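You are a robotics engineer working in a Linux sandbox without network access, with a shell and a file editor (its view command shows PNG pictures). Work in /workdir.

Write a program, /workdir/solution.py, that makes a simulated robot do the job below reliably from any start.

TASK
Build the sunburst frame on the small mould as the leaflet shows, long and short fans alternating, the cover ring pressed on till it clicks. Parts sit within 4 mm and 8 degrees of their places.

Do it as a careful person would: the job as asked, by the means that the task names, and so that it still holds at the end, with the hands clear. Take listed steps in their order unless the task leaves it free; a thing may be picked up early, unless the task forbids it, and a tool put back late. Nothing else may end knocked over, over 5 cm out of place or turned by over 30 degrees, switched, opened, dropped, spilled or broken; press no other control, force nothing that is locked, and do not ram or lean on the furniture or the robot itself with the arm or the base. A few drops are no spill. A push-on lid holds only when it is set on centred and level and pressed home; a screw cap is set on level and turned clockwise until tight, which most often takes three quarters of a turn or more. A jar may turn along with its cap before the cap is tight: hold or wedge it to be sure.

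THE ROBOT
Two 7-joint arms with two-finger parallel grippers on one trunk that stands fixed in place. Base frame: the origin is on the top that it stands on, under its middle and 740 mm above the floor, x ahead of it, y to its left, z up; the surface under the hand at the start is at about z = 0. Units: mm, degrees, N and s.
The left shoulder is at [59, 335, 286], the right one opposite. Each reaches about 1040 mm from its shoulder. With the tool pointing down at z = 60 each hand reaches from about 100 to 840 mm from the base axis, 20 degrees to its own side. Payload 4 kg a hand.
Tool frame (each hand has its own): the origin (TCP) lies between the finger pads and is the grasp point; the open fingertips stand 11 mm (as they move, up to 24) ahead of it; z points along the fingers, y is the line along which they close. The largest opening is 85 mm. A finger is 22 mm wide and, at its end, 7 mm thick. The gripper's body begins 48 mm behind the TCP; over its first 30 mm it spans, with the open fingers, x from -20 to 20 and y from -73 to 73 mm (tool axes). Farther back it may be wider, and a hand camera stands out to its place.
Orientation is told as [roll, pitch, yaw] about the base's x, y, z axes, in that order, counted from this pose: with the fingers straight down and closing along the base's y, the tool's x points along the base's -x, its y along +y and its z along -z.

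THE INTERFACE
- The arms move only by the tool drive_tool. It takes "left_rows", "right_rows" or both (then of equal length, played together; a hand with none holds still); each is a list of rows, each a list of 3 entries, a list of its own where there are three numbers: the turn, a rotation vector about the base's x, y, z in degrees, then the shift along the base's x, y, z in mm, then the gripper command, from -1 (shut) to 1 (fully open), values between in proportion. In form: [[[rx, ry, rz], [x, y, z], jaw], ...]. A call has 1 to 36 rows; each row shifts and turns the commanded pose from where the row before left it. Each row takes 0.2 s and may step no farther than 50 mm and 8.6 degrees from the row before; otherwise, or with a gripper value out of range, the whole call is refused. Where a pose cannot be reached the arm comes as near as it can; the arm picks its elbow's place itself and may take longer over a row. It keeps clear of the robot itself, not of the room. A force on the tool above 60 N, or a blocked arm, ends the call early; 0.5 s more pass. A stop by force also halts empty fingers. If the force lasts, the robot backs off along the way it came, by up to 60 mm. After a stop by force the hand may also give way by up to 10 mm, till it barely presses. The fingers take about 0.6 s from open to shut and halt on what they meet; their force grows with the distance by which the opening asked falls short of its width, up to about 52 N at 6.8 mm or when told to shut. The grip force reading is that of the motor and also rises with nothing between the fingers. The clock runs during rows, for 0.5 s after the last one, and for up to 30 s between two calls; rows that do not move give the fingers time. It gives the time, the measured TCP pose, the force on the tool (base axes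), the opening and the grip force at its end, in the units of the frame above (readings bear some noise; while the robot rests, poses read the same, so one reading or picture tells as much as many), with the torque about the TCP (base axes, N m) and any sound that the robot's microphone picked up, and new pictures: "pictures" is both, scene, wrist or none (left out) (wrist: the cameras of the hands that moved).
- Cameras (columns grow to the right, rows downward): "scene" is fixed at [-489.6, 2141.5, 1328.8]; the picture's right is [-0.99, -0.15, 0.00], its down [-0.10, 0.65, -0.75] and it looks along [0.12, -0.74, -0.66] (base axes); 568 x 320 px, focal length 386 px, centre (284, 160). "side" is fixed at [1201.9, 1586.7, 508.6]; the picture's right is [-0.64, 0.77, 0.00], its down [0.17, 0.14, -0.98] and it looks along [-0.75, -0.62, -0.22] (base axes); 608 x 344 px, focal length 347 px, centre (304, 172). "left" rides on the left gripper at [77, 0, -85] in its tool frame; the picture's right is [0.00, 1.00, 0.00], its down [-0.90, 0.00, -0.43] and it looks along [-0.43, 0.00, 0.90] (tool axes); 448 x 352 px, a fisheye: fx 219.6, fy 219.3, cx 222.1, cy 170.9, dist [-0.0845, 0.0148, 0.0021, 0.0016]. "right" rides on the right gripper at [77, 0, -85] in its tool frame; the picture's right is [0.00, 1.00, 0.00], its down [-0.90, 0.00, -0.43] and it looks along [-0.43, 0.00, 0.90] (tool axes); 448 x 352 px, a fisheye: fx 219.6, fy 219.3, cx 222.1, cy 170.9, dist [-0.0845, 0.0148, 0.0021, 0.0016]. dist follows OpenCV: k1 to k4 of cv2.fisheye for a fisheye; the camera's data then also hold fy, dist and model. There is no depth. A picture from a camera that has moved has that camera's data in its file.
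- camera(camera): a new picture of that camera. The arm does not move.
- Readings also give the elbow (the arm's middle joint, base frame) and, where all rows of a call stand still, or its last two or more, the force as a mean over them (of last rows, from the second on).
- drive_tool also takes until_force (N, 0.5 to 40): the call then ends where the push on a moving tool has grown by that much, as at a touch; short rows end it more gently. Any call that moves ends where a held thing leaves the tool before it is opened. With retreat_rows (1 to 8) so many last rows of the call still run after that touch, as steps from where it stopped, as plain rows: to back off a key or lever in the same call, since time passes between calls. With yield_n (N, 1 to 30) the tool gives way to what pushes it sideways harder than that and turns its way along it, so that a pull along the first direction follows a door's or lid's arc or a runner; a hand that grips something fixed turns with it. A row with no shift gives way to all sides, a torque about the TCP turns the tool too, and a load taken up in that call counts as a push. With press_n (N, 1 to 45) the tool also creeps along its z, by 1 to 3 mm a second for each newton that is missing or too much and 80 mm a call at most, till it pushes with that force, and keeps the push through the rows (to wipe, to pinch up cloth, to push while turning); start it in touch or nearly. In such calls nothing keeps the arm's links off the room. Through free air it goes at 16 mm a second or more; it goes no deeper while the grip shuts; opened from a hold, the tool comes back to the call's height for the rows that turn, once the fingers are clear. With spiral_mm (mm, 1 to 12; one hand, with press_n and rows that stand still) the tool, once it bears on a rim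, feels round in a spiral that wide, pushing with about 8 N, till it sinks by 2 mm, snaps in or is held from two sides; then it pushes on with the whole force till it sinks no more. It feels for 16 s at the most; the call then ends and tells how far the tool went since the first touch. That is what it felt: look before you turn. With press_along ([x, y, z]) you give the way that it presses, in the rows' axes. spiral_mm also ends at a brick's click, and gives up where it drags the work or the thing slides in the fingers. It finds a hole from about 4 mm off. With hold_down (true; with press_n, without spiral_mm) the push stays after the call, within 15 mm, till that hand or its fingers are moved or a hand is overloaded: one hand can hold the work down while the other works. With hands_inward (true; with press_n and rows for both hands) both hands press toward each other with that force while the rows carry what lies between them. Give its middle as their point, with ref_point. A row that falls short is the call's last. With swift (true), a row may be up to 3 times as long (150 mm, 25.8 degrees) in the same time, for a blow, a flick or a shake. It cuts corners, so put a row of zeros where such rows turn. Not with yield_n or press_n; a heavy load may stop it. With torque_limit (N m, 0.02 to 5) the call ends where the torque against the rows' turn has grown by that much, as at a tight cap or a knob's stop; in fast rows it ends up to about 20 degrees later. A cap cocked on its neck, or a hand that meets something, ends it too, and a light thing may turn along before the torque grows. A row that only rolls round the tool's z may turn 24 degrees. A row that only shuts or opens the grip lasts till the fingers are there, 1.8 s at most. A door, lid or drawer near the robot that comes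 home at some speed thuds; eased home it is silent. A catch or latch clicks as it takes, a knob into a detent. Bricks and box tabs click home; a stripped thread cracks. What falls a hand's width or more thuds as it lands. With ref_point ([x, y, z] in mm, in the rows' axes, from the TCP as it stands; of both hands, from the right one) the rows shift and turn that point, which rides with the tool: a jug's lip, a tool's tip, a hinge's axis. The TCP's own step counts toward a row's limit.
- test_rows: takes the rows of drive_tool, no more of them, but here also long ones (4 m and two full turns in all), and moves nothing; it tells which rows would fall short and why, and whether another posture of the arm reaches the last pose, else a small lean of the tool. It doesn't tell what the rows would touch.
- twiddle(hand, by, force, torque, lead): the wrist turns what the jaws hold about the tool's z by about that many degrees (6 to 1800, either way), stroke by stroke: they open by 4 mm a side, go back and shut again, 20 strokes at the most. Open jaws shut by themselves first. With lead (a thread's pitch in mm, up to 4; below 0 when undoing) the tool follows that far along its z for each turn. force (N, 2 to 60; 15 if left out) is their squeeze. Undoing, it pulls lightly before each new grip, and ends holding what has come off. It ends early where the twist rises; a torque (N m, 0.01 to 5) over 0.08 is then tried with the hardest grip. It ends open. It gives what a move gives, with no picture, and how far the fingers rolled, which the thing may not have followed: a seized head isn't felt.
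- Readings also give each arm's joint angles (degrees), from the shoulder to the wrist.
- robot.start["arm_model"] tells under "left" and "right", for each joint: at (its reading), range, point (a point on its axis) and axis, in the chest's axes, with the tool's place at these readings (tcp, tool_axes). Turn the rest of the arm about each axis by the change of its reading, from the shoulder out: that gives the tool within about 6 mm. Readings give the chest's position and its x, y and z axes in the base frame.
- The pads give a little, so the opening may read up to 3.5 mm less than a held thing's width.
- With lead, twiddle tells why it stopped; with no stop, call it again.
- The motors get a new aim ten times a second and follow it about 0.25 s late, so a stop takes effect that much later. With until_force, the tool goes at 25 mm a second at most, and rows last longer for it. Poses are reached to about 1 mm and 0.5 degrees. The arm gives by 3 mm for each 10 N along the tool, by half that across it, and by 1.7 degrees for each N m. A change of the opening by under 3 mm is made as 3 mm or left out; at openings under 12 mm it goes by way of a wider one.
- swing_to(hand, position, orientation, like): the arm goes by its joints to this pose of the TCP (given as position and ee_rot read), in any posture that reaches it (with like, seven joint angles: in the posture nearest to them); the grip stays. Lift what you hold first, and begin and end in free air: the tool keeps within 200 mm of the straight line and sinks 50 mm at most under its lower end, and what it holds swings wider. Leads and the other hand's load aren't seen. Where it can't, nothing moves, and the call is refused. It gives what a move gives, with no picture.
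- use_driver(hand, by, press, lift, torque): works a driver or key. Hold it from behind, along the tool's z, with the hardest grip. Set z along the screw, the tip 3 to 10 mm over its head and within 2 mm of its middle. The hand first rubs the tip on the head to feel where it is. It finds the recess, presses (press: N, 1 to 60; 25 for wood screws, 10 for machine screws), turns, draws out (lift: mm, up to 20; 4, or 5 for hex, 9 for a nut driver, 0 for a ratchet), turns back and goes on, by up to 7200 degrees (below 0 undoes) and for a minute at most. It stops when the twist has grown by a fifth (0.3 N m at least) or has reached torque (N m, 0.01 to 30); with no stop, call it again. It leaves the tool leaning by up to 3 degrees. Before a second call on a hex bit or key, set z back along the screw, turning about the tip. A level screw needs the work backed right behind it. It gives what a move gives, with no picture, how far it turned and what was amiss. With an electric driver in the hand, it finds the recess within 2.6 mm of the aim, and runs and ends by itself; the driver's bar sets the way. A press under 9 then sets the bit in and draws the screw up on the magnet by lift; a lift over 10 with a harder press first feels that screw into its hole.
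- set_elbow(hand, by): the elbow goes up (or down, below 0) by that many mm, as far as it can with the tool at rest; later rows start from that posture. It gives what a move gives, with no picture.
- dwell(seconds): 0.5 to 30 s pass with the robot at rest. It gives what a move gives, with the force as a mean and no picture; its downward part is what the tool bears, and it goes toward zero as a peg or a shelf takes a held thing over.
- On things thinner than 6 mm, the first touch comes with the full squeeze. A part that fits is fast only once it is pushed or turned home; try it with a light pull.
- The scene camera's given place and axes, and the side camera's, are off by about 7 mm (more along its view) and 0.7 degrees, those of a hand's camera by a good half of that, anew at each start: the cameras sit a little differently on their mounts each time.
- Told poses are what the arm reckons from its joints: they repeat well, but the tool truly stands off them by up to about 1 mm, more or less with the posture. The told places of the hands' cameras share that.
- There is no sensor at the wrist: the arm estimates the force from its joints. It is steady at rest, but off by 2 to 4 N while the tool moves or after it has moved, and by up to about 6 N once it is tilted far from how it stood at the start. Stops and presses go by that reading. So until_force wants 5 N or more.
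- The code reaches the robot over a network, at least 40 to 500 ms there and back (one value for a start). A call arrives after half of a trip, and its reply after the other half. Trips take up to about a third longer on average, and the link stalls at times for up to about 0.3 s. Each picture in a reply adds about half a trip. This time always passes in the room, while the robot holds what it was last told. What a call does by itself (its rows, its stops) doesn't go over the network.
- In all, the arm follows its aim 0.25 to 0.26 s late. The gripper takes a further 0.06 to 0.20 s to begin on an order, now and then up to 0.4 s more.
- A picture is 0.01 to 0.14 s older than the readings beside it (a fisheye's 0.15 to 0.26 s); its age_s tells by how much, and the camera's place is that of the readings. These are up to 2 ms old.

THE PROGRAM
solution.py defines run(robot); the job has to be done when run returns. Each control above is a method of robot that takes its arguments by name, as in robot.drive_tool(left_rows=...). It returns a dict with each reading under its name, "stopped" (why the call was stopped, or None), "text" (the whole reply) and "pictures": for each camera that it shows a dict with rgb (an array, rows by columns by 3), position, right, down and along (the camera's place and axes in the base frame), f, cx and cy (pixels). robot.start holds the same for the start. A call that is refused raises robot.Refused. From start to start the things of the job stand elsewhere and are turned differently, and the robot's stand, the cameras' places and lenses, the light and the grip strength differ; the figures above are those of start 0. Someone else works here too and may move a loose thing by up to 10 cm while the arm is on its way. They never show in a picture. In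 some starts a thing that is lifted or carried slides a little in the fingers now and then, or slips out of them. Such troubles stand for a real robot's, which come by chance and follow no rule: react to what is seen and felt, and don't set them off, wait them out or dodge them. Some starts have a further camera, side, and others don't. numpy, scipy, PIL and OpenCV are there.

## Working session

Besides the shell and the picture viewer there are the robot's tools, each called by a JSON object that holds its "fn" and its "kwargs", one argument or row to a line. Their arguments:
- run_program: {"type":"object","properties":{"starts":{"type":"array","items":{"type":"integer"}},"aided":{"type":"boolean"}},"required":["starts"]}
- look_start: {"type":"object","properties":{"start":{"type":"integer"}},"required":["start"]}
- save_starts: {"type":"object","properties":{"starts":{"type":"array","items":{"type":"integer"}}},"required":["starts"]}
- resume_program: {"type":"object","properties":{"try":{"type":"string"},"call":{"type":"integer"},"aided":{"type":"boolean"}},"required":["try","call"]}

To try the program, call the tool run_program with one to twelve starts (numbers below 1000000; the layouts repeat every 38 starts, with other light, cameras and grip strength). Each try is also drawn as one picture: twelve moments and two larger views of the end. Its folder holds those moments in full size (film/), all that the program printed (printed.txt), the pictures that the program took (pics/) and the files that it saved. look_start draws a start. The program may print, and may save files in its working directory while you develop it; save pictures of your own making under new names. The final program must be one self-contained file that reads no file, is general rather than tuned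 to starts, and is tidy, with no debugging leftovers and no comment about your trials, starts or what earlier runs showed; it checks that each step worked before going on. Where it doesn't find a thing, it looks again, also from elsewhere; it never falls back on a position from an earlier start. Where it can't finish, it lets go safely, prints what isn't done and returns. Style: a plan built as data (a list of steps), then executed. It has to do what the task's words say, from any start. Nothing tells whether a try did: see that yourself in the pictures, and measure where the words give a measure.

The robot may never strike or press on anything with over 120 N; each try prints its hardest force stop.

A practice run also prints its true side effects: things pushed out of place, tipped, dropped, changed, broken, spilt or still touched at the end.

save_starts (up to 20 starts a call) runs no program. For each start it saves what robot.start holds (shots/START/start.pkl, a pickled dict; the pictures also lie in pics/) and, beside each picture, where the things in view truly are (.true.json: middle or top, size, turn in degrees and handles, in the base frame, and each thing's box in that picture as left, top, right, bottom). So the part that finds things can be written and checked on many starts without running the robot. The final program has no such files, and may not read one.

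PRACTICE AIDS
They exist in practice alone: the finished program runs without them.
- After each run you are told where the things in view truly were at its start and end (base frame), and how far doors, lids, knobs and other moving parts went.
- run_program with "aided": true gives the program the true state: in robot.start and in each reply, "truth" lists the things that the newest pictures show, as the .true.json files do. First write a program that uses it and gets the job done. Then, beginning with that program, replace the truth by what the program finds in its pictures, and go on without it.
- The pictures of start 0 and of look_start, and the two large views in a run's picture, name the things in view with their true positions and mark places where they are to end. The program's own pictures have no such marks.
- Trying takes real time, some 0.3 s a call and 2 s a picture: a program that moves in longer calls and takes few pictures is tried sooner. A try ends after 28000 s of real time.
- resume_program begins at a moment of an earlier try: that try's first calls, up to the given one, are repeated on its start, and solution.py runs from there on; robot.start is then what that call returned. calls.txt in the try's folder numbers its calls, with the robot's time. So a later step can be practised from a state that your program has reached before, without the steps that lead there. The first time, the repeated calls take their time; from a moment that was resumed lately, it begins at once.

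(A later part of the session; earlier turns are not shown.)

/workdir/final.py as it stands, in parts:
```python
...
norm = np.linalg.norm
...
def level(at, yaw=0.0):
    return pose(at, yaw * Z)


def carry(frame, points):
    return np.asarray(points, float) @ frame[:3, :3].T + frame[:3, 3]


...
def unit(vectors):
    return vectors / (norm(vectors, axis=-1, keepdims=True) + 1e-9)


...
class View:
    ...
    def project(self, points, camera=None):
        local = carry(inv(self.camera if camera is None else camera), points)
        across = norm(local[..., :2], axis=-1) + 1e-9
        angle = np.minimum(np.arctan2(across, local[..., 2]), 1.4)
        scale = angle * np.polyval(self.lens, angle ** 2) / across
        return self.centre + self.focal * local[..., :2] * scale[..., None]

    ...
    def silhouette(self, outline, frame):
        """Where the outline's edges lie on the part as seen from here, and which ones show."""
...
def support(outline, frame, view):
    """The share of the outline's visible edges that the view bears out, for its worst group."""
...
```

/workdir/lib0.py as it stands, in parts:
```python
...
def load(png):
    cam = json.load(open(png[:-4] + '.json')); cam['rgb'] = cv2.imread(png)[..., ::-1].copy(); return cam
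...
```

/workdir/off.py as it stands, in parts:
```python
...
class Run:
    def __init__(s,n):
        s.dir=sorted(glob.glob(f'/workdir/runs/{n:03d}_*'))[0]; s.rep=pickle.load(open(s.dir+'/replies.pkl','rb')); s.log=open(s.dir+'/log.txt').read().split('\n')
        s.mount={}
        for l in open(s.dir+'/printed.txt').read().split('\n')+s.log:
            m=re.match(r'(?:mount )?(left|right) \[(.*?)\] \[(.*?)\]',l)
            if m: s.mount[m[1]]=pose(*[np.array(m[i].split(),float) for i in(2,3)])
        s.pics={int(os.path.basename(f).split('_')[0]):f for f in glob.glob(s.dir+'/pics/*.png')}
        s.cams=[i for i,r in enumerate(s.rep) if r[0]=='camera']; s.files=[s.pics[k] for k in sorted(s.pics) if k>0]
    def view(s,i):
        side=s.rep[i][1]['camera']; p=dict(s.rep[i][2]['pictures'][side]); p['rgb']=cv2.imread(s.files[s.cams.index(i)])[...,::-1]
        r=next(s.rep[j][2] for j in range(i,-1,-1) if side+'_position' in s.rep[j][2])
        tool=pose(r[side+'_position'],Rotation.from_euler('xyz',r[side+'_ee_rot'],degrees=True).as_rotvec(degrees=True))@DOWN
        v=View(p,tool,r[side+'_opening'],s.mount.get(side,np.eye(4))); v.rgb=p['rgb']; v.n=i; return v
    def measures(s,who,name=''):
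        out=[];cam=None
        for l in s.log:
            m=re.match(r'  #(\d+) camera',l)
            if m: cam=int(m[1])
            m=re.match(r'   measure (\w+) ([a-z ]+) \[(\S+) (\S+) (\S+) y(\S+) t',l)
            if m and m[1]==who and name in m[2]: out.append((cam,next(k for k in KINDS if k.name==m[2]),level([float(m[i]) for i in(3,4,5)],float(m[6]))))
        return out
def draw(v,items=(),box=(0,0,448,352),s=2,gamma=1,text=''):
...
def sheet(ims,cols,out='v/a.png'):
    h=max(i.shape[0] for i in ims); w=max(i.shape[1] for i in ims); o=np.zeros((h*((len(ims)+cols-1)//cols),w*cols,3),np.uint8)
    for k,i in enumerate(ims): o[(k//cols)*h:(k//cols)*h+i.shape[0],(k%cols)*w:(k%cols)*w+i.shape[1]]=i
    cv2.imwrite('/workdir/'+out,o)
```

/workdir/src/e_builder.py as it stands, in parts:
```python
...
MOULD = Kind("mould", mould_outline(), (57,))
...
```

{"fn": "run_program", "kwargs": {
  "starts": [0,4,28,7]
}}

```text
start 0: the program ran to its end; ended at 977 s after 670 calls; force stops 0; side effects: sb long7 is still touched; picture: runs/011_start0/film.png
truly, at the start (base frame, mm): outer hoop middle [428.0, -392.0, 15.0], turned 90.0 degrees; slotted ring middle [428.0, -392.0, 18.0], turned 90.0 degrees; long ray fan middle [627.0, 166.0, 22.0], turned 90.0 degrees; long ray fan middle [585.0, 166.0, 22.0], turned 90.0 degrees; long ray fan middle [543.0, 166.0, 22.0], turned 90.0 degrees; long ray fan middle [501.0, 166.0, 22.0], turned 90.0 degrees; long ray fan middle [459.0, 166.0, 22.0], turned 90.0 degrees; long ray fan middle [417.0, 166.0, 22.0], turned 90.0 degrees; long ray fan middle [375.0, 166.0, 22.0], turned 90.0 degrees; long ray fan middle [333.0, 166.0, 22.0], turned 90.0 degrees; short ray fan middle [627.0, 296.0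, 22.0], turned 90.0 degrees; short ray fan middle [585.0, 296.0, 22.0], turned 90.0 degrees; short ray fan middle [543.0, 296.0, 22.0], turned 90.0 degrees; short ray fan middle [501.0, 296.0, 22.0], turned 90.0 degrees; short ray fan middle [459.0, 296.0, 22.0], turned 90.0 degrees; short ray fan middle [417.0, 296.0, 22.0], turned 90.0 degrees
truly, at the end (base frame, mm): outer hoop middle [456.0, -70.0, 60.0], turned 90.0 degrees; slotted ring middle [456.0, -69.0, 66.0], turned 89.0 degrees; long ray fan middle [387.0, 2.0, 68.0], turned 134.0 degrees; long ray fan middle [456.0, 31.0, 68.0], turned 91.0 degrees; long ray fan middle [356.0, -68.0, 68.0], turned 179.0 degrees; long ray fan middle [527.0, -143.0, 68.0], turned -46.0 degrees; long ray fan middle [384.0, -139.0, 68.0], turned -136.0 degrees; long ray fan middle [534.0, -136.0, 76.0], turned -38.0 degrees; long ray fan middle [455.0, -169.0, 68.0], turned -91.0 degrees; long ray fan middle [343.0, -485.0, 292.0], turned 180.0 degrees; short ray fan middle [627.0, 296.0, 22.0], turned 90.0 degrees; short ray fan middle [585.0, 296.0, 22.0], turned 90.0 degrees; short ray fan middle [543.0, 296.0, 22.0], turned 90.0 degrees; short ray fan middle [501.0, 296.0, 22.0], turned 90.0 degrees; short ray fan middle [459.0, 296.0, 22.0], turned 90.0 degrees; short ray fan middle [417.0, 296.0, 22.0], turned 90.0 degrees
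Not done: the right arm fell short

start 4: the program ran to its end; ended at 413 s after 219 calls; force stops 0; side effects: sb long7 is still touched; picture: runs/011_start4/film.png
truly, at the start (base frame, mm): outer hoop middle [528.0, -342.0, 15.0], turned 90.0 degrees; slotted ring middle [528.0, -342.0, 18.0], turned 90.0 degrees; long ray fan middle [727.0, 216.0, 22.0], turned 90.0 degrees; long ray fan middle [685.0, 216.0, 22.0], turned 90.0 degrees; long ray fan middle [643.0, 216.0, 22.0], turned 90.0 degrees; long ray fan middle [601.0, 216.0, 22.0], turned 90.0 degrees; long ray fan middle [559.0, 216.0, 22.0], turned 90.0 degrees; long ray fan middle [517.0, 216.0, 22.0], turned 90.0 degrees; long ray fan middle [475.0, 216.0, 22.0], turned 90.0 degrees; long ray fan middle [433.0, 216.0, 22.0], turned 90.0 degrees; short ray fan middle [727.0, 346.0, 22.0], turned 90.0 degrees; short ray fan middle [685.0, 346.0, 22.0], turned 90.0 degrees; short ray fan middle [643.0, 346.0, 22.0], turned 90.0 degrees; short ray fan middle [601.0, 346.0, 22.0], turned 90.0 degrees; short ray fan middle [559.0, 346.0, 22.0], turned 90.0 degrees; short ray fan middle [517.0, 346.0, 22.0], turned 90.0 degrees
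truly, at the end (base frame, mm): outer hoop middle [557.0, -20.0, 60.0], turned 90.0 degrees; slotted ring middle [554.0, -20.0, 66.0], turned 90.0 degrees; long ray fan middle [484.0, -91.0, 68.0], turned -133.0 degrees; long ray fan middle [454.0, -20.0, 68.0], turned -179.0 degrees; long ray fan middle [483.0, 51.0, 68.0], turned 135.0 degrees; long ray fan middle [555.0, -121.0, 68.0], turned -88.0 degrees; long ray fan middle [554.0, 83.0, 68.0], turned 90.0 degrees; long ray fan middle [628.0, -93.0, 68.0], turned -44.0 degrees; long ray fan middle [617.0, -102.0, 74.0], turned -58.0 degrees; long ray fan middle [337.0, 484.0, 293.0], turned 180.0 degrees; short ray fan middle [727.0, 346.0, 22.0], turned 90.0 degrees; short ray fan middle [685.0, 346.0, 22.0], turned 90.0 degrees; short ray fan middle [643.0, 346.0, 22.0], turned 90.0 degrees; short ray fan middle [601.0, 346.0, 22.0], turned 90.0 degrees; short ray fan middle [559.0, 346.0, 22.0], turned 90.0 degrees; short ray fan middle [517.0, 346.0, 22.0], turned 90.0 degrees
Not done: the left arm fell short

start 28: the program ran to its end; ended at 471 s after 244 calls; force stops 0; side effects: none; picture: runs/011_start28/film.png
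truly, at the start (base frame, mm): outer hoop middle [686.0, -222.0, 15.0], turned 135.0 degrees; slotted ring middle [686.0, -222.0, 18.0], turned 135.0 degrees; long ray fan middle [432.0, 313.0, 22.0], turned 135.0 degrees; long ray fan middle [403.0, 283.0, 22.0], turned 135.0 degrees; long ray fan middle [373.0, 253.0, 22.0], turned 135.0 degrees; long ray fan middle [343.0, 224.0, 22.0], turned 135.0 degrees; long ray fan middle [314.0, 194.0, 22.0], turned 135.0 degrees; long ray fan middle [284.0, 164.0, 22.0], turned 135.0 degrees; long ray fan middle [254.0, 135.0, 22.0], turned 135.0 degrees; long ray fan middle [225.0, 105.0, 22.0], turned 135.0 degrees; short ray fan middle [340.0, 405.0, 22.0], turned 135.0 degrees; short ray fan middle [311.0, 375.0, 22.0], turned 135.0 degrees; short ray fan middle [281.0, 345.0, 22.0], turned 135.0 degrees; short ray fan middle [251.0, 316.0, 22.0], turned 135.0 degrees; short ray fan middle [222.0, 286.0, 22.0], turned 135.0 degrees; short ray fan middle [192.0, 256.0, 22.0], turned 135.0 degrees
truly, at the end (base frame, mm): outer hoop middle [478.0, 26.0, 60.0], turned 135.0 degrees; slotted ring middle [477.0, 24.0, 66.0], turned 135.0 degrees; long ray fan middle [406.0, -48.0, 68.0], turned -134.0 degrees; long ray fan middle [376.0, 23.0, 68.0], turned -179.0 degrees; long ray fan middle [405.0, 96.0, 68.0], turned 135.0 degrees; long ray fan middle [477.0, -78.0, 68.0], turned -89.0 degrees; long ray fan middle [549.0, -47.0, 68.0], turned -44.0 degrees; long ray fan middle [548.0, 94.0, 68.0], turned 45.0 degrees; long ray fan middle [577.0, 24.0, 68.0], turned 1.0 degrees; long ray fan middle [477.0, 124.0, 68.0], turned 90.0 degrees; short ray fan middle [340.0, 405.0, 22.0], turned 135.0 degrees; short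 ray fan middle [394.0, 58.0, 68.0], turned 157.0 degrees; short ray fan middle [281.0, 345.0, 22.0], turned 135.0 degrees; short ray fan middle [392.0, -11.0, 68.0], turned -158.0 degrees; short ray fan middle [222.0, 286.0, 22.0], turned 135.0 degrees; short ray fan middle [192.0, 256.0, 22.0], turned 135.0 degrees
Not done: the right arm fell short
~~^^
  File "solution.py", line 468, in park
    self.travel(hand((self.shoulder[0] + 300, self.shoulder[1] + aside, HIGH), 180))
    ~~~~~~~~~~~^^^^^^^^^^^^^^^^^^^^^^^^^^^^^^^^^^^^^^^^^^^^^^^^^^^^^^^^^^^^^^^^^^^^^
  File "solution.py", line 443, in travel
    self.move(*(self.nearest(at_height(end, top)) for end in (self.aim, goal)), goal, step=step)
    ~~~~~~~~~^^^^^^^^^^^^^^^^^^^^^^^^^^^^^^^^^^^^^^^^^^^^^^^^^^^^^^^^^^^^^^^^^^^^^^^^^^^^^^^^^^^
  File "solution.py", line 437, in move
    raise Setback(stopped or f"the {self.side} arm fell short")
<run_path>.Setback: the right arm fell short

start 7: the program ran to its end; ended at 467 s after 254 calls; force stops 0; side effects: sb long6 is still touched; picture: runs/011_start7/film.png
truly, at the start (base frame, mm): outer hoop middle [528.0, -342.0, 15.0], turned 90.0 degrees; slotted ring middle [528.0, -342.0, 18.0], turned 90.0 degrees; long ray fan middle [727.0, 216.0, 22.0], turned 90.0 degrees; long ray fan middle [685.0, 216.0, 22.0], turned 90.0 degrees; long ray fan middle [643.0, 216.0, 22.0], turned 90.0 degrees; long ray fan middle [601.0, 216.0, 22.0], turned 90.0 degrees; long ray fan middle [559.0, 216.0, 22.0], turned 90.0 degrees; long ray fan middle [517.0, 216.0, 22.0], turned 90.0 degrees; long ray fan middle [475.0, 216.0, 22.0], turned 90.0 degrees; long ray fan middle [433.0, 216.0, 22.0], turned 90.0 degrees; short ray fan middle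 [727.0, 346.0, 22.0], turned 90.0 degrees; short ray fan middle [685.0, 346.0, 22.0], turned 90.0 degrees; short ray fan middle [643.0, 346.0, 22.0], turned 90.0 degrees; short ray fan middle [601.0, 346.0, 22.0], turned 90.0 degrees; short ray fan middle [559.0, 346.0, 22.0], turned 90.0 degrees; short ray fan middle [517.0, 346.0, 22.0], turned 90.0 degrees
truly, at the end (base frame, mm): outer hoop middle [555.0, -21.0, 60.0], turned 90.0 degrees; slotted ring middle [555.0, -20.0, 66.0], turned 91.0 degrees; long ray fan middle [484.0, -92.0, 68.0], turned -135.0 degrees; long ray fan middle [454.0, -21.0, 68.0], turned -180.0 degrees; long ray fan middle [483.0, 51.0, 68.0], turned 135.0 degrees; long ray fan middle [554.0, 81.0, 68.0], turned 90.0 degrees; long ray fan middle [557.0, -121.0, 68.0], turned -89.0 degrees; long ray fan middle [561.0, -122.0, 79.0], turned -89.0 degrees; long ray fan middle [344.0, 484.0, 293.0], turned 180.0 degrees; long ray fan middle [433.0, 216.0, 22.0], turned 90.0 degrees; short ray fan middle [727.0, 346.0, 22.0], turned 90.0 degrees; short ray fan middle [685.0, 346.0, 22.0], turned 90.0 degrees; short ray fan middle [643.0, 346.0, 22.0], turned 90.0 degrees; short ray fan middle [601.0, 346.0, 22.0], turned 90.0 degrees; short ray fan middle [559.0, 346.0, 22.0], turned 90.0 degrees; short ray fan middle [517.0, 346.0, 22.0], turned 90.0 degrees
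Not done: the left arm fell short
```

```bash
cd /workdir; for s in 0 4 28 7; do echo "== $s"; tail -1 runs/011_start$s/log.txt; grep -n -B3 '!!' runs/011_start$s/log.txt | grep -v camera | cut -c1-190 | head -34; done
```

```text
== 0
real 1798577912.9358132 945.4686121940613
167-   measure track slotted ring [455.3 -70.0 57.0 y89.8 t0.0] d [-0.3  0.2  0. ] [ 0.   0.  -0.6] sup 0.98
168-   measure sits long fan [424.2 -37.3 67.5 y135.7 t0.0] d [-0.2 -0.2 -0.5] [0.  0.  0.9] sup 0.40
169:  !! not seated long fan 2
--
665-take long fan [424.1 -37.9 54.5 y135.4 t7.4] [37.0 0.0 18.2 y180.0 t0.0]
666-  #378 t508 l n2 [400.0, -13.2, 99.3] [0.9, -7.1, 135.3] Fz -0.4 op 27.3  
667-  #379 t510 l n6 until_force=8 [400.7, -13.8, 81.7] [1.2, -7.3, 135.3] Fz -0.2 op 27.3 stopped in row 6 (left hand): the force on the tool changed by as much as was asked; the comman 
668:  !! take Setback('the fingers met something above the long fan')
--
719-  #408 t549 l n2 [402.5, -17.2, 122.6] [0.1, 0.1, 134.5] Fz -0.6 op 27.3  
720-  #409 t550 l n6 until_force=8 [401.8, -17.6, 100.0] [-0.2, -0.3, 134.5] Fz -0.5 op 27.3  
721-  #410 t552 l n2 [401.9, -17.7, 100.0] [-0.2, -0.3, 134.5] Fz -0.6 op 0.0  
722:  !! take Setback('the fingers missed the long fan')
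--
788-   measure track slotted ring [456.2 -69.8 57.0 y89.0 t0.0] d [ 0.1 -0.   0. ] [0. 0. 0.] sup 0.98
789-   measure sits long fan [427.9 -40.0 67.9 y134.0 t0.0] d [-4.2 -0.4 -0.1] [ 0.   0.  -0.1] sup 0.78
790:  !! not seated long fan 2
--
842-  #481 t649 l n2 [459.9, 147.1, 72.7] [1.5, 5.3, 90.5] Fz -1.7 op 26.7  
843-  #482 t651 l n6 until_force=8 [459.7, 146.6, 50.3] [1.5, 5.2, 90.5] Fz -0.5 op 26.7  
844-  #483 t652 l n2 [460.4, 146.2, 52.0] [1.4, 5.2, 90.5] Fz 2.2 op 0.0  
845:  !! take Setback('the fingers missed the long fan')
--
981-   measure track slotted ring [456.3 -69.1 57.0 y89.0 t0.0] d [-0.2  0.4  0. ] [ 0.  0. -0.] sup 0.95
982-   measure sits long fan [488.5 -103.2 68.1 y-46.0 t0.0] d [ 1.6 -0.3  0.1] [0.  0.  0.1] sup 0.28
983:  !! not seated long fan 10
--
1032-   measure track slotted ring [456.4 -69.4 57.0 y89.0 t0.0] d [-0.1 -0.1  0. ] [ 0.  0. -0.] sup 0.89
1033-   measure sits long fan [494.9 -104.3 69.5 y-46.6 t0.0] d [6.6 2.8 1.5] [ 0.   0.  -0.6] sup 0.46
1034:  !! not seated long fan 10
--
1161-   measure track slotted ring [456.5 -69.4 57.0 y89.1 t0.0] d [-0.  -0.1  0. ] [0. 0. 0.] sup 0.85
1162-   measure put long fan [486.7 -101.2 97.9 y-45.9 t0.0] d [-0.2 -0.1  0.1] [-0.2 -0.4  0. ] sup 0.10
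1163-  #668 t965 r n2 [514.1, -127.2, 106.3] [0.2, -0.2, -45.9] Fz 7.6 op 11.9  
== 4
real 1798577912.3794675 398.40689969062805
268-   measure track slotted ring [554.5 -20.6 57.0 y89.8 t0.0] d [-1.1  0.4  0. ] [ 0.   0.  -0.8] sup 0.91
269-   measure sits long fan [587.3 -54.3 67.9 y-44.2 t0.0] d [ 1.7  0.4 -0.1] [0.  0.  0.9] sup 0.30
270:  !! not seated long fan 10
--
323-   measure track slotted ring [554.6 -20.5 57.0 y89.9 t0.0] d [-0.  -0.3  0. ] [0. 0. 0.] sup 0.90
324-   measure sits long fan [588.6 -54.0 68.7 y-44.1 t0.0] d [2.4 1.3 0.7] [0. 0. 1.] sup 0.39
325:  !! not seated long fan 10
--
352-   measure track slotted ring [554.6 -20.2 57.0 y89.9 t0.0] d [0.3 0.  0. ] [ 0.  0. -0.] sup 0.82
353-   measure put long fan [586.4 -51.4 97.8 y-45.0 t0.0] d [-0.  -0.   0.2] [ 0.2 -0.1  0. ] sup 0.08
354-  #217 t401 l n2 [613.4, -77.7, 109.1] [-0.4, 0.0, -45.3] Fz 10.4 op 11.6  
355:  !! put Setback('the left arm fell short')
356-recover long fan
357-  #218 t408 l n33 [433.6, 197.1, 51.6] [-0.3, -0.2, 89.7] Fz 1.4 op 11.6  
358:  !! recover Setback('the left arm fell short')
== 28
real 1798577912.9982374 434.27133226394653
388-   measure sits short fan [433.7 5.4 68.0 y-158.1 t0.0] d [0.3 0.1 0. ] [ 0.   0.  -0.3] sup 0.70
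389-find short fan 5
390-  #241 t468 r n13 [110.2, 218.2, 161.7] [-0.2, -0.1, 137.9] Fz 0.4 op 27.3  
391:  !! find Setback('the right arm fell short')
392-recover short fan
393-  #242 t469 r n2 [110.3, 218.4, 162.0] [-0.2, -0.1, 138.0] Fz 0.2 op 21.1  
394-  #243 t470 r n4 [110.4, 218.5, 166.4] [-0.2, -0.1, 138.0] Fz -0.5 op 21.1  
395:  !! recover Setback('the right arm fell short')
== 7
real 1798577912.9541225 445.8611192703247
240-   measure track slotted ring [554.6 -20.4 57.0 y90.8 t0.0] d [-0.2  0.3  0. ] [0.  0.  0.3] sup 0.97
241-   measure sits long fan [556.2 -65.3 68.4 y-90.2 t0.0] d [-0.3 -0.   0.4] [ 0.  0. -1.] sup 0.28
242:  !! not seated long fan 8
--
268-take long fan [556.9 -66.7 52.7 y-90.2 t8.3] [37.0 0.0 18.2 y180.0 t0.0]
269-  #165 t302 l n2 [555.5, -100.7, 98.1] [1.8, -7.8, -90.2] Fz -0.5 op 26.9  
270-  #166 t304 l n6 until_force=8 [556.5, -101.1, 82.9] [1.7, -7.8, -90.2] Fz 0.5 op 26.9 stopped in row 6 (left hand): the force on the tool changed by as much as was asked; the comman 
271:  !! take Setback('the fingers met something above the long fan')
--
334-   measure track slotted ring [554.5 -20.1 57.0 y90.8 t0.0] d [0.2 0.3 0. ] [ 0.  0. -0.] sup 0.93
335-   measure sits long fan [557.2 -69.8 68.9 y-91.5 t0.0] d [ 4.4 -0.2  0.9] [ 0.   0.  -2.3] sup 0.26
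336:  !! not seated long fan 8
--
416-   measure track slotted ring [554.8 -20.3 57.0 y90.8 t0.0] d [-0.2 -0.3  0. ] [0. 0. 0.] sup 0.83
417-   measure put long fan [556.7 -63.6 98.4 y-89.2 t0.0] d [-1.1 -0.   0.1] [ 0.1 -0.   0. ] sup 0.08
418-  #252 t456 l n2 [557.1, -102.7, 108.3] [0.1, -0.1, -89.3] Fz 7.7 op 12.0  
419:  !! put Setback('the left arm fell short')
420-recover long fan
421-  #253 t462 l n28 [475.0, 196.8, 53.4] [-0.1, 0.1, 90.3] Fz -0.4 op 12.0  
422:  !! recover Setback('the left arm fell short')
```

```bash
cd /workdir && sed -i "s|def __init__(s,n):|def __init__(s,n,st='*'):|; s|{n:03d}_\*'|{n:03d}_start{st}'|" off.py && python3 - <<'E'
from off import *
ims=[]
for st in (0,4,7,28):
    r=Run(11,st); S=[(n,k,f,support(k.outline,f,r.view(n))) for n,k,f in r.measures('sits','long')]
    print(st,[round(float(s[3]),2) for s in S])
    for n,k,f,s in sorted(S,key=lambda s:s[3])[:2]:
        v=r.view(n); ims+= [draw(v,[],(140,70,310,240),2.5,.8,f'st{st}'),draw(v,[(k.outline,f)],(140,70,310,240),2.5,.8,f'{s:.2f}')]
sheet(ims,4)
E
```

```text
0 [0.76, 0.4, 0.8, 0.75, 0.85, 0.8, 0.78, 0.28, 0.46]
4 [0.5, 0.52, 0.6, 0.7, 0.78, 0.3, 0.39]
7 [0.7, 0.52, 0.5, 0.61, 0.28, 0.26]
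28 [0.8, 0.55, 0.75, 0.8, 0.8, 0.46, 0.48, 0.75]
```

View /workdir/v/a.png

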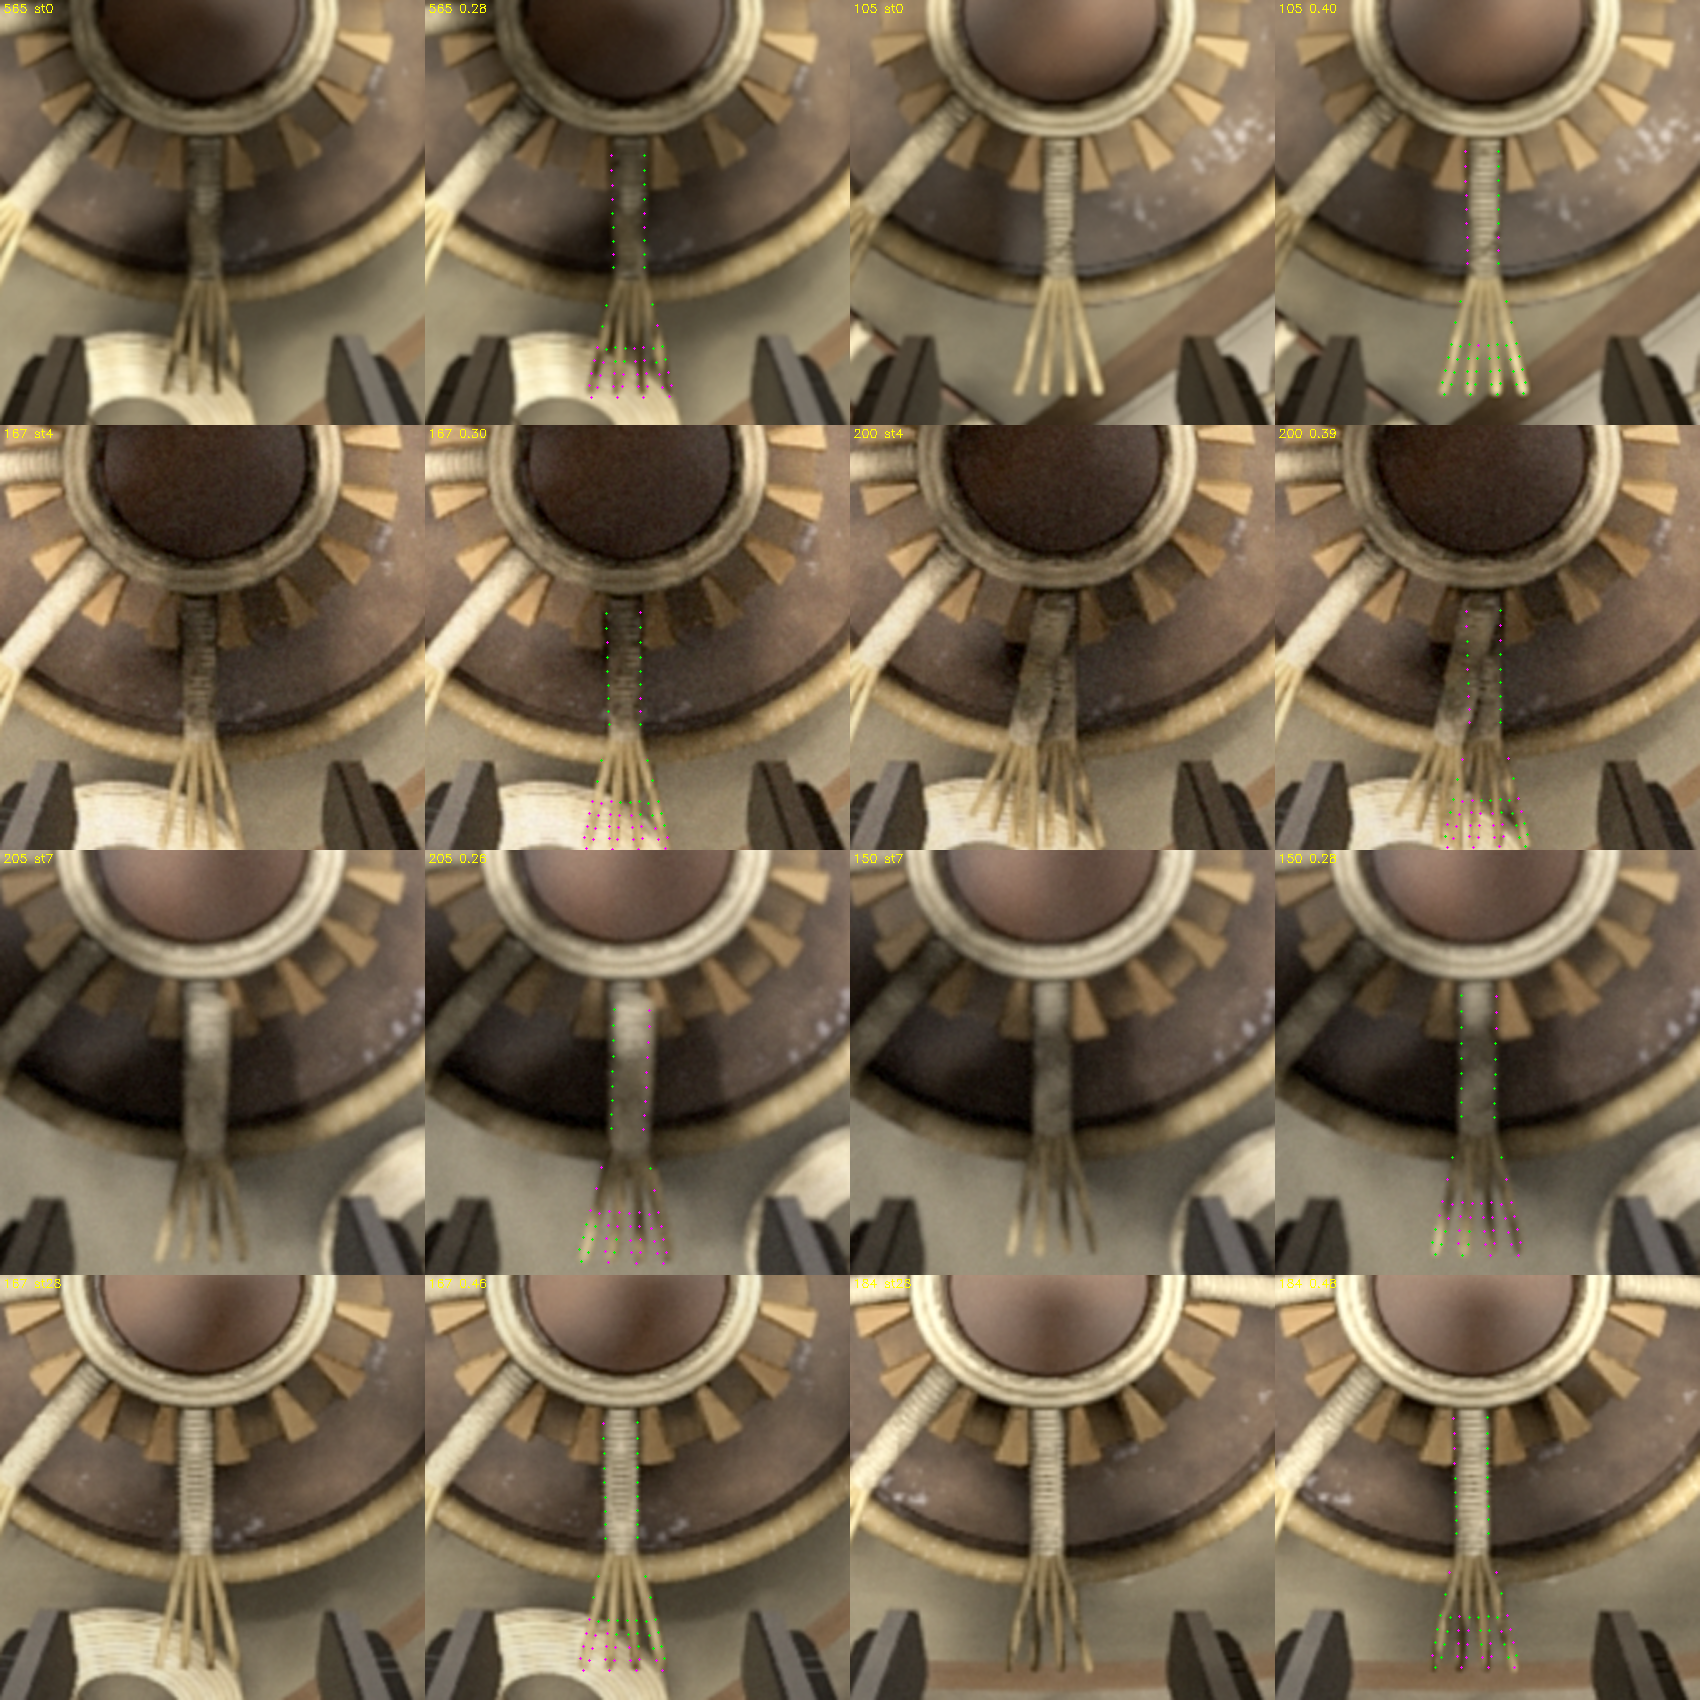

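```bash
cd /workdir && python3 - <<'E'
from off import *
ims=[]
for st,ns in ((0,(565,105)),(4,(167,)),(7,(150,)),(28,(167,184))):
    r=Run(11,st)
    for n in ns:
        v=r.view(n); a=np.log(cv2.GaussianBlur(v.rgb.astype(np.float32)+4,(0,0),.7))[70:250,140:310]
        for k,m in enumerate((None,(a[...,0]-a[...,1]),(a[...,1]-a[...,2]),(a[...,0]-a[...,2]))):
            im=draw(v,[],(140,70,310,250),1.7,.8) if m is None else cv2.cvtColor(cv2.resize(np.clip((m-np.median(m))*(500 if k<3 else 300)+128,0,255).astype(np.uint8),None,fx=1.7,fy=1.7),cv2.COLOR_GRAY2BGR)
            ims.append(im)
sheet([ims[4*j+i] for i in range(4) for j in range(6)],6)
E
```

```text
(no output)
```

View /workdir/v/a.png

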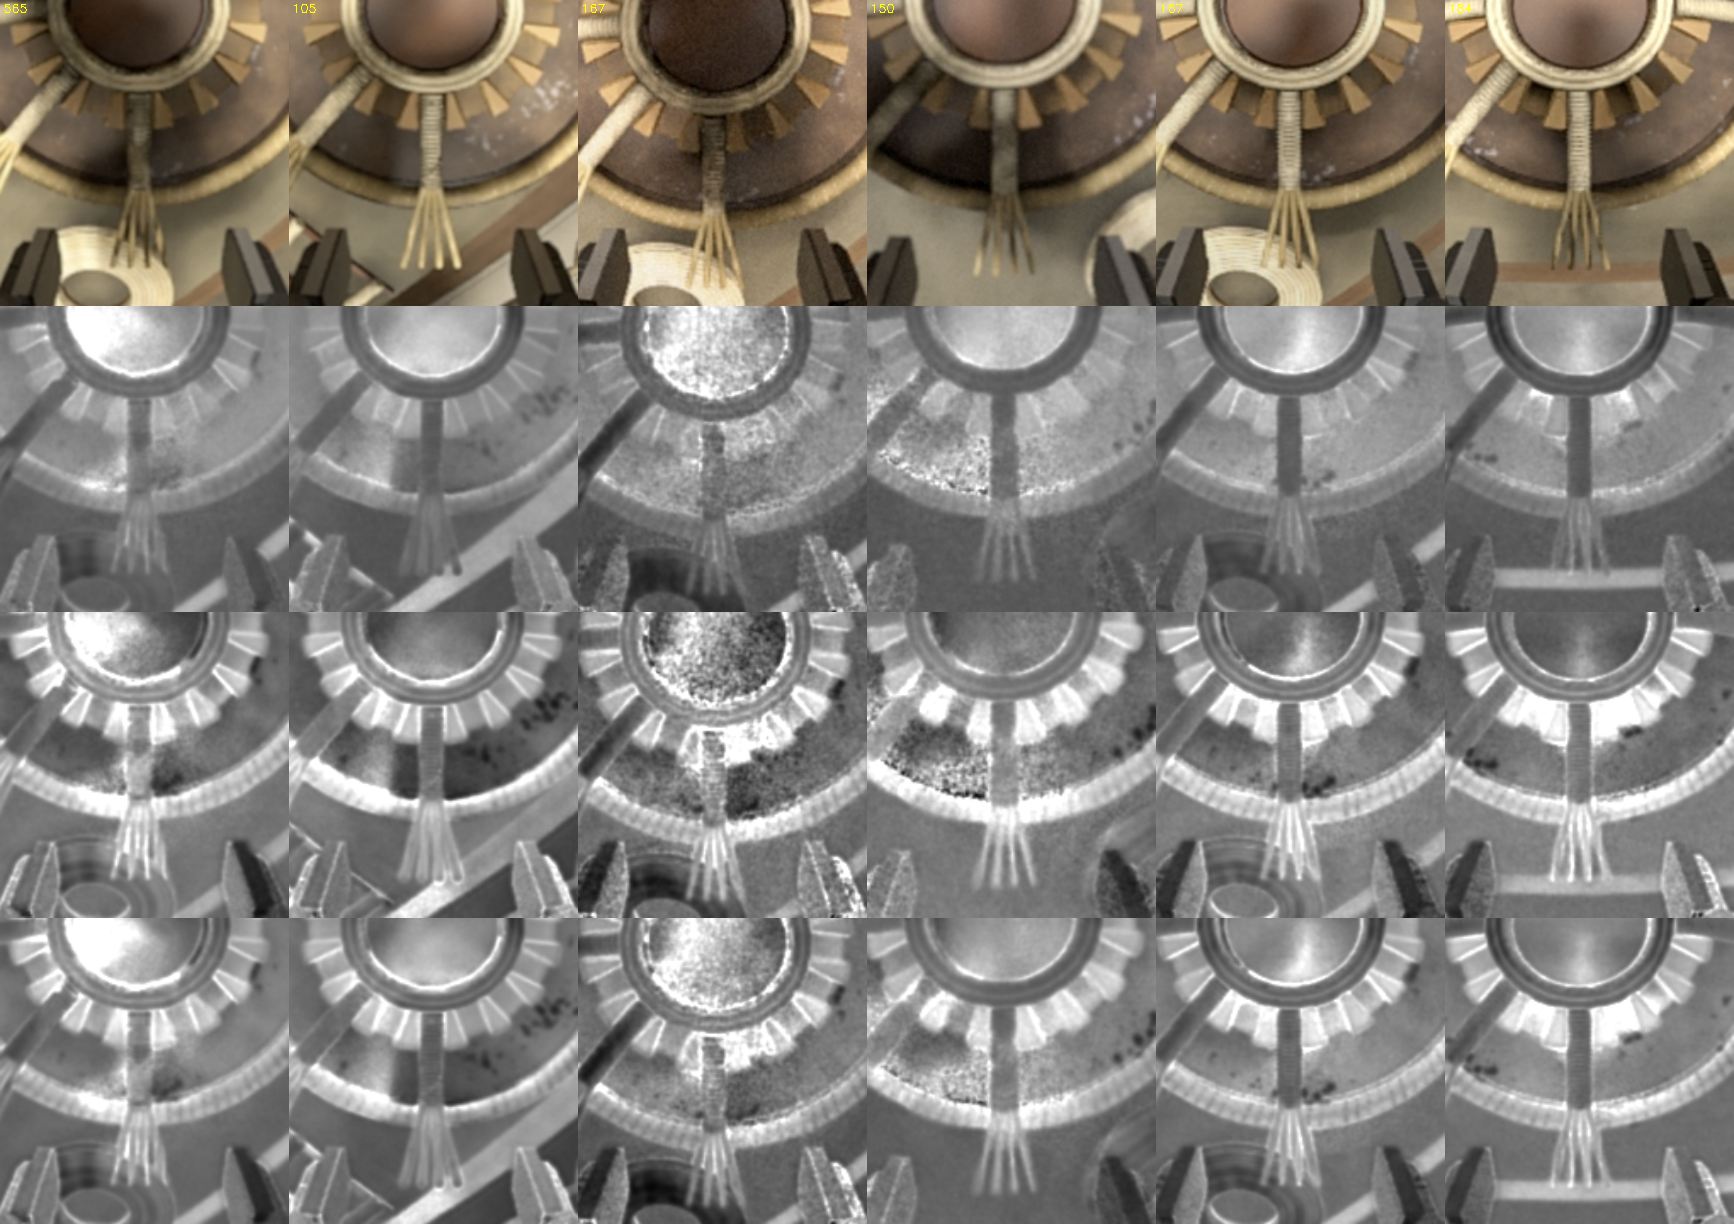

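```bash
cd /workdir && cat > tints.py <<'E'
from off import *
from collections import defaultdict
D=defaultdict(list)
def steps(v,o,f,tag):
    pts,side,seen=v.silhouette(o,f)
    if seen.sum()<3: return
    pts,side=pts[seen],side[seen]; px=v.project(carry(f,pts)); al=v.project(carry(f,pts+o.tangent[seen]))-px; n=unit(al)[:,::-1]*[-1,1]
    n*=np.sign(((v.project(carry(f,pts+side))-px)*n).sum(1))[:,None]
    off=np.arange(-4,4.1,.5); g=px[:,None,None]+off[:,None,None]*n[:,None,None]+np.linspace(-1,1,5)[:,None]*al[:,None,None]
    if not hasattr(v,'p3'): v.p3=[cv2.GaussianBlur(v.rgb[...,i].astype(np.float32)+4,(0,0),.7) for i in range(3)]
    P=np.stack([map_coordinates(p,[g[...,1],g[...,0]],order=1,mode='nearest').mean(2) for p in v.p3],-1); P/=P.mean(1,keepdims=True)
    S=np.stack([(P[:,c-3:c].mean(1)-P[:,c+1:c+4].mean(1)) for c in(7,8,9)],1)
    for gr in set(o.group[seen]): D[tag+(int(gr),)].append(S[o.group[seen]==gr])
for r in [Run(9)]+[Run(11,s) for s in(0,4,7,28)]:
    stop=next((i for i,l in enumerate(r.log) if '!!' in l),len(r.log)); r.log=r.log[:stop]
    for n,k,f in r.measures('find'):
        if abs(f[2,3]-k.rests[0])<1.5:
            for m in(n-2,n): steps(r.view(m),k.outline,f,(k.name,'loose'))
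    done=[]
    for n,k,f in r.measures('sits'):
        v=r.view(n); done.append((k,f))
        for k2,f2 in done:
            if k2 is k or k2.is_fan: steps(v,k2.outline,f2,(k2.name,'seated'))
    for n,k,f in r.measures('put'):
        steps(r.view(n),k.in_hand or k.outline,f,(k.name,'held'))
    for n,k,f in r.measures('track'): steps(r.view(n),k.outline,f,(k.name,'track'))
    m=re.search(r'mount left .*\] \[(\S+) (\S+) 57','\n'.join(r.log))
    if m:
        for n in r.cams[2:14]: steps(r.view(n),MOULD.outline,level((float(m[1]),float(m[2]),57)),('mould','cal'))
pickle.dump({k:np.concatenate(v) for k,v in D.items()},open('steps.pkl','wb'))
E
python3 tints.py; cat > tints2.py <<'E'
import pickle,numpy as np
D=pickle.load(open('steps.pkl','rb'))
W=np.array([(a,b,c) for a in np.arange(-2,2.01,.25) for b in np.arange(-2,2.01,.25) for c in np.arange(-2,2.01,.25) if 1.9<np.linalg.norm((a,b,c))<2.3 and abs(a+b+c)<=1.01])
cur={'long':(-1,2,0),'shor':(1.5,-1.5,0),'hoop':(-1,2,0),'slot':(-1,2,0),'cove':(-1,2,0),'moul':(1.5,-1.5,0)}
for name,g in sorted({(k[0],k[2]) for k in D}):
    ks=[k for k in D if k[0]==name and k[2]==g]; rate=lambda W:np.array([((D[k]@np.array(W,float).T).max(1)>.09).mean(0) for k in ks])
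    R=rate(W); sc=R.mean(0)+R.min(0); c=cur[name[:4]] if (name,g)!=('slotted ring',1) else (.5,.5,0)
    print(name,g,[(k[1],len(D[k])) for k in ks],'now',rate([c])[:,0].round(2))
    for lum in(0,.25,.5,.75,1):
        i=np.argmax(np.where(np.isclose(W.sum(1),lum),sc,-1)); print('     ',W[i],R[:,i].round(2))
E
python3 tints2.py
```

```text
Traceback (most recent call last):
  File "/workdir/tints.py", line 18, in <module>
    for m in(n-2,n): steps(r.view(m),k.outline,f,(k.name,'loose'))
                           ~~~~~~^^^
  File "/workdir/off.py", line 13, in view
    side=s.rep[i][1]['camera']; p=dict(s.rep[i][2]['pictures'][side]); p['rgb']=cv2.imread(s.files[s.cams.index(i)])[...,::-1]
         ~~~~~~~~~~~^^^^^^^^^^
KeyError: 'camera'
Traceback (most recent call last):
  File "/workdir/tints2.py", line 2, in <module>
    D=pickle.load(open('steps.pkl','rb'))
                  ~~~~^^^^^^^^^^^^^^^^^^
FileNotFoundError: [Errno 2] No such file or directory: 'steps.pkl'
```

```bash
cd /workdir && sed -i "s/for m in(n-2,n): steps(r.view(m),k.outline,f,(k.name,'loose'))/steps(r.view(n),k.outline,f,(k.name,'loose'))/" tints.py && python3 tints.py && python3 tints2.py
```

```text
hoop 0 [('loose', 297), ('held', 105), ('seated', 256)] now [0.99 0.67 1.  ]
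      [ 1.25  0.5  -1.75] [0.35 0.25 0.14]
      [ 0.25  1.5  -1.5 ] [0.81 0.33 0.89]
      [ 0.25  1.5  -1.25] [1.   0.48 1.  ]
      [ 0.5   1.5  -1.25] [1.   0.65 1.  ]
      [ 0.75  1.5  -1.25] [1.   0.69 1.  ]
hoop 1 [('loose', 314), ('held', 108), ('seated', 256)] now [1.   0.71 1.  ]
      [ 0.5   1.25 -1.75] [0.37 0.59 0.15]
      [-0.25  1.75 -1.25] [0.99 0.87 1.  ]
      [ 0.5  1.5 -1.5] [1.   0.93 1.  ]
      [ 1.5   0.75 -1.5 ] [1.   0.93 1.  ]
      [ 1.5   0.75 -1.25] [1.   0.87 1.  ]
long fan 0 [('loose', 739), ('held', 430), ('seated', 1471)] now [0.98 0.86 0.93]
      [-1.25 -0.5   1.75] [0.27 0.62 0.67]
      [-1.75  1.    1.  ] [0.85 0.74 0.94]
      [-1.5  1.5  0.5] [0.95 0.78 0.96]
      [-0.5   2.   -0.75] [0.99 0.85 0.87]
      [-0.25  2.   -0.75] [0.99 0.88 0.89]
long fan 1 [('loose', 1445), ('held', 275), ('seated', 2854)] now [0.99 0.39 0.86]
      [ 1.25  0.5  -1.75] [0.23 0.72 0.22]
      [ 0.75  1.25 -1.75] [0.84 0.73 0.42]
      [ 0.5  1.5 -1.5] [0.99 0.66 0.78]
      [ 1.5   0.75 -1.5 ] [0.99 0.67 0.85]
      [ 1.75  0.5  -1.25] [0.99 0.62 0.89]
mould 0 [('track', 811), ('cal', 3876)] now [0.09 0.67]
      [ 1.75 -0.5  -1.25] [0.83 0.8 ]
      [ 1.75 -0.25 -1.25] [0.89 0.53]
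      [ 2.  -0.5 -1. ] [0.91 0.18]
      [ 2.   -0.25 -1.  ] [0.89 0.09]
      [ 2.   -0.25 -0.75] [0.85 0.09]
mould 1 [('track', 587), ('cal', 2606)] now [0.74 0.81]
      [ 1.75 -0.75 -1.  ] [0.82 0.95]
      [ 1.75 -0.25 -1.25] [0.65 0.92]
      [ 2.  -0.5 -1. ] [0.47 0.79]
      [ 2.   -0.25 -1.  ] [0.36 0.58]
      [ 2.  0. -1.] [0.33 0.46]
short fan 0 [('loose', 226), ('held', 148), ('seated', 54)] now [0.89 0.59 0.96]
      [ 1.25  0.5  -1.75] [0.9  0.77 0.94]
      [ 1.75 -0.75 -0.75] [0.9  0.87 0.94]
      [ 2.  -0.5 -1. ] [0.9  0.89 0.89]
      [ 2.   -0.25 -1.  ] [0.9  0.87 0.76]
      [ 2.   -0.75 -0.25] [0.9  0.74 0.74]
short fan 1 [('loose', 497), ('held', 95), ('seated', 132)] now [0.87 0.95 0.95]
      [ 1.75 -0.75 -1.  ] [0.9  0.95 1.  ]
      [ 1.75 -0.25 -1.25] [0.92 0.93 0.94]
      [ 2.  -0.5 -1. ] [0.93 0.47 0.8 ]
      [ 2.   -0.25 -1.  ] [0.88 0.14 0.45]
      [ 2.  0. -1.] [0.78 0.06 0.2 ]
slotted ring 0 [('loose', 469), ('held', 211), ('track', 4984), ('seated', 256)] now [1.   0.95 1.   1.  ]
      [-1.75  0.5   1.25] [0.93 0.87 0.99 0.96]
      [-1.25  1.75 -0.25] [1.   0.93 0.99 0.98]
      [-1.25  1.75  0.  ] [1.   0.95 1.   1.  ]
      [-0.25  2.   -1.  ] [1.   0.96 0.99 1.  ]
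      [ 0.  2. -1.] [1.   0.96 1.   1.  ]
slotted ring 1 [('loose', 565), ('held', 267), ('track', 5508), ('seated', 320)] now [0.97 0.81 0.96 0.97]
      [-1.25 -0.5   1.75] [0.54 0.61 0.66 0.52]
      [-1.75  0.75  1.25] [0.66 0.69 0.79 0.71]
      [-0.75  1.75 -0.5 ] [0.8  0.76 0.9  0.86]
      [ 1.75 -0.75 -0.25] [0.95 0.81 0.92 0.95]
      [ 2.  -0.5 -0.5] [0.98 0.82 0.95 0.98]
```

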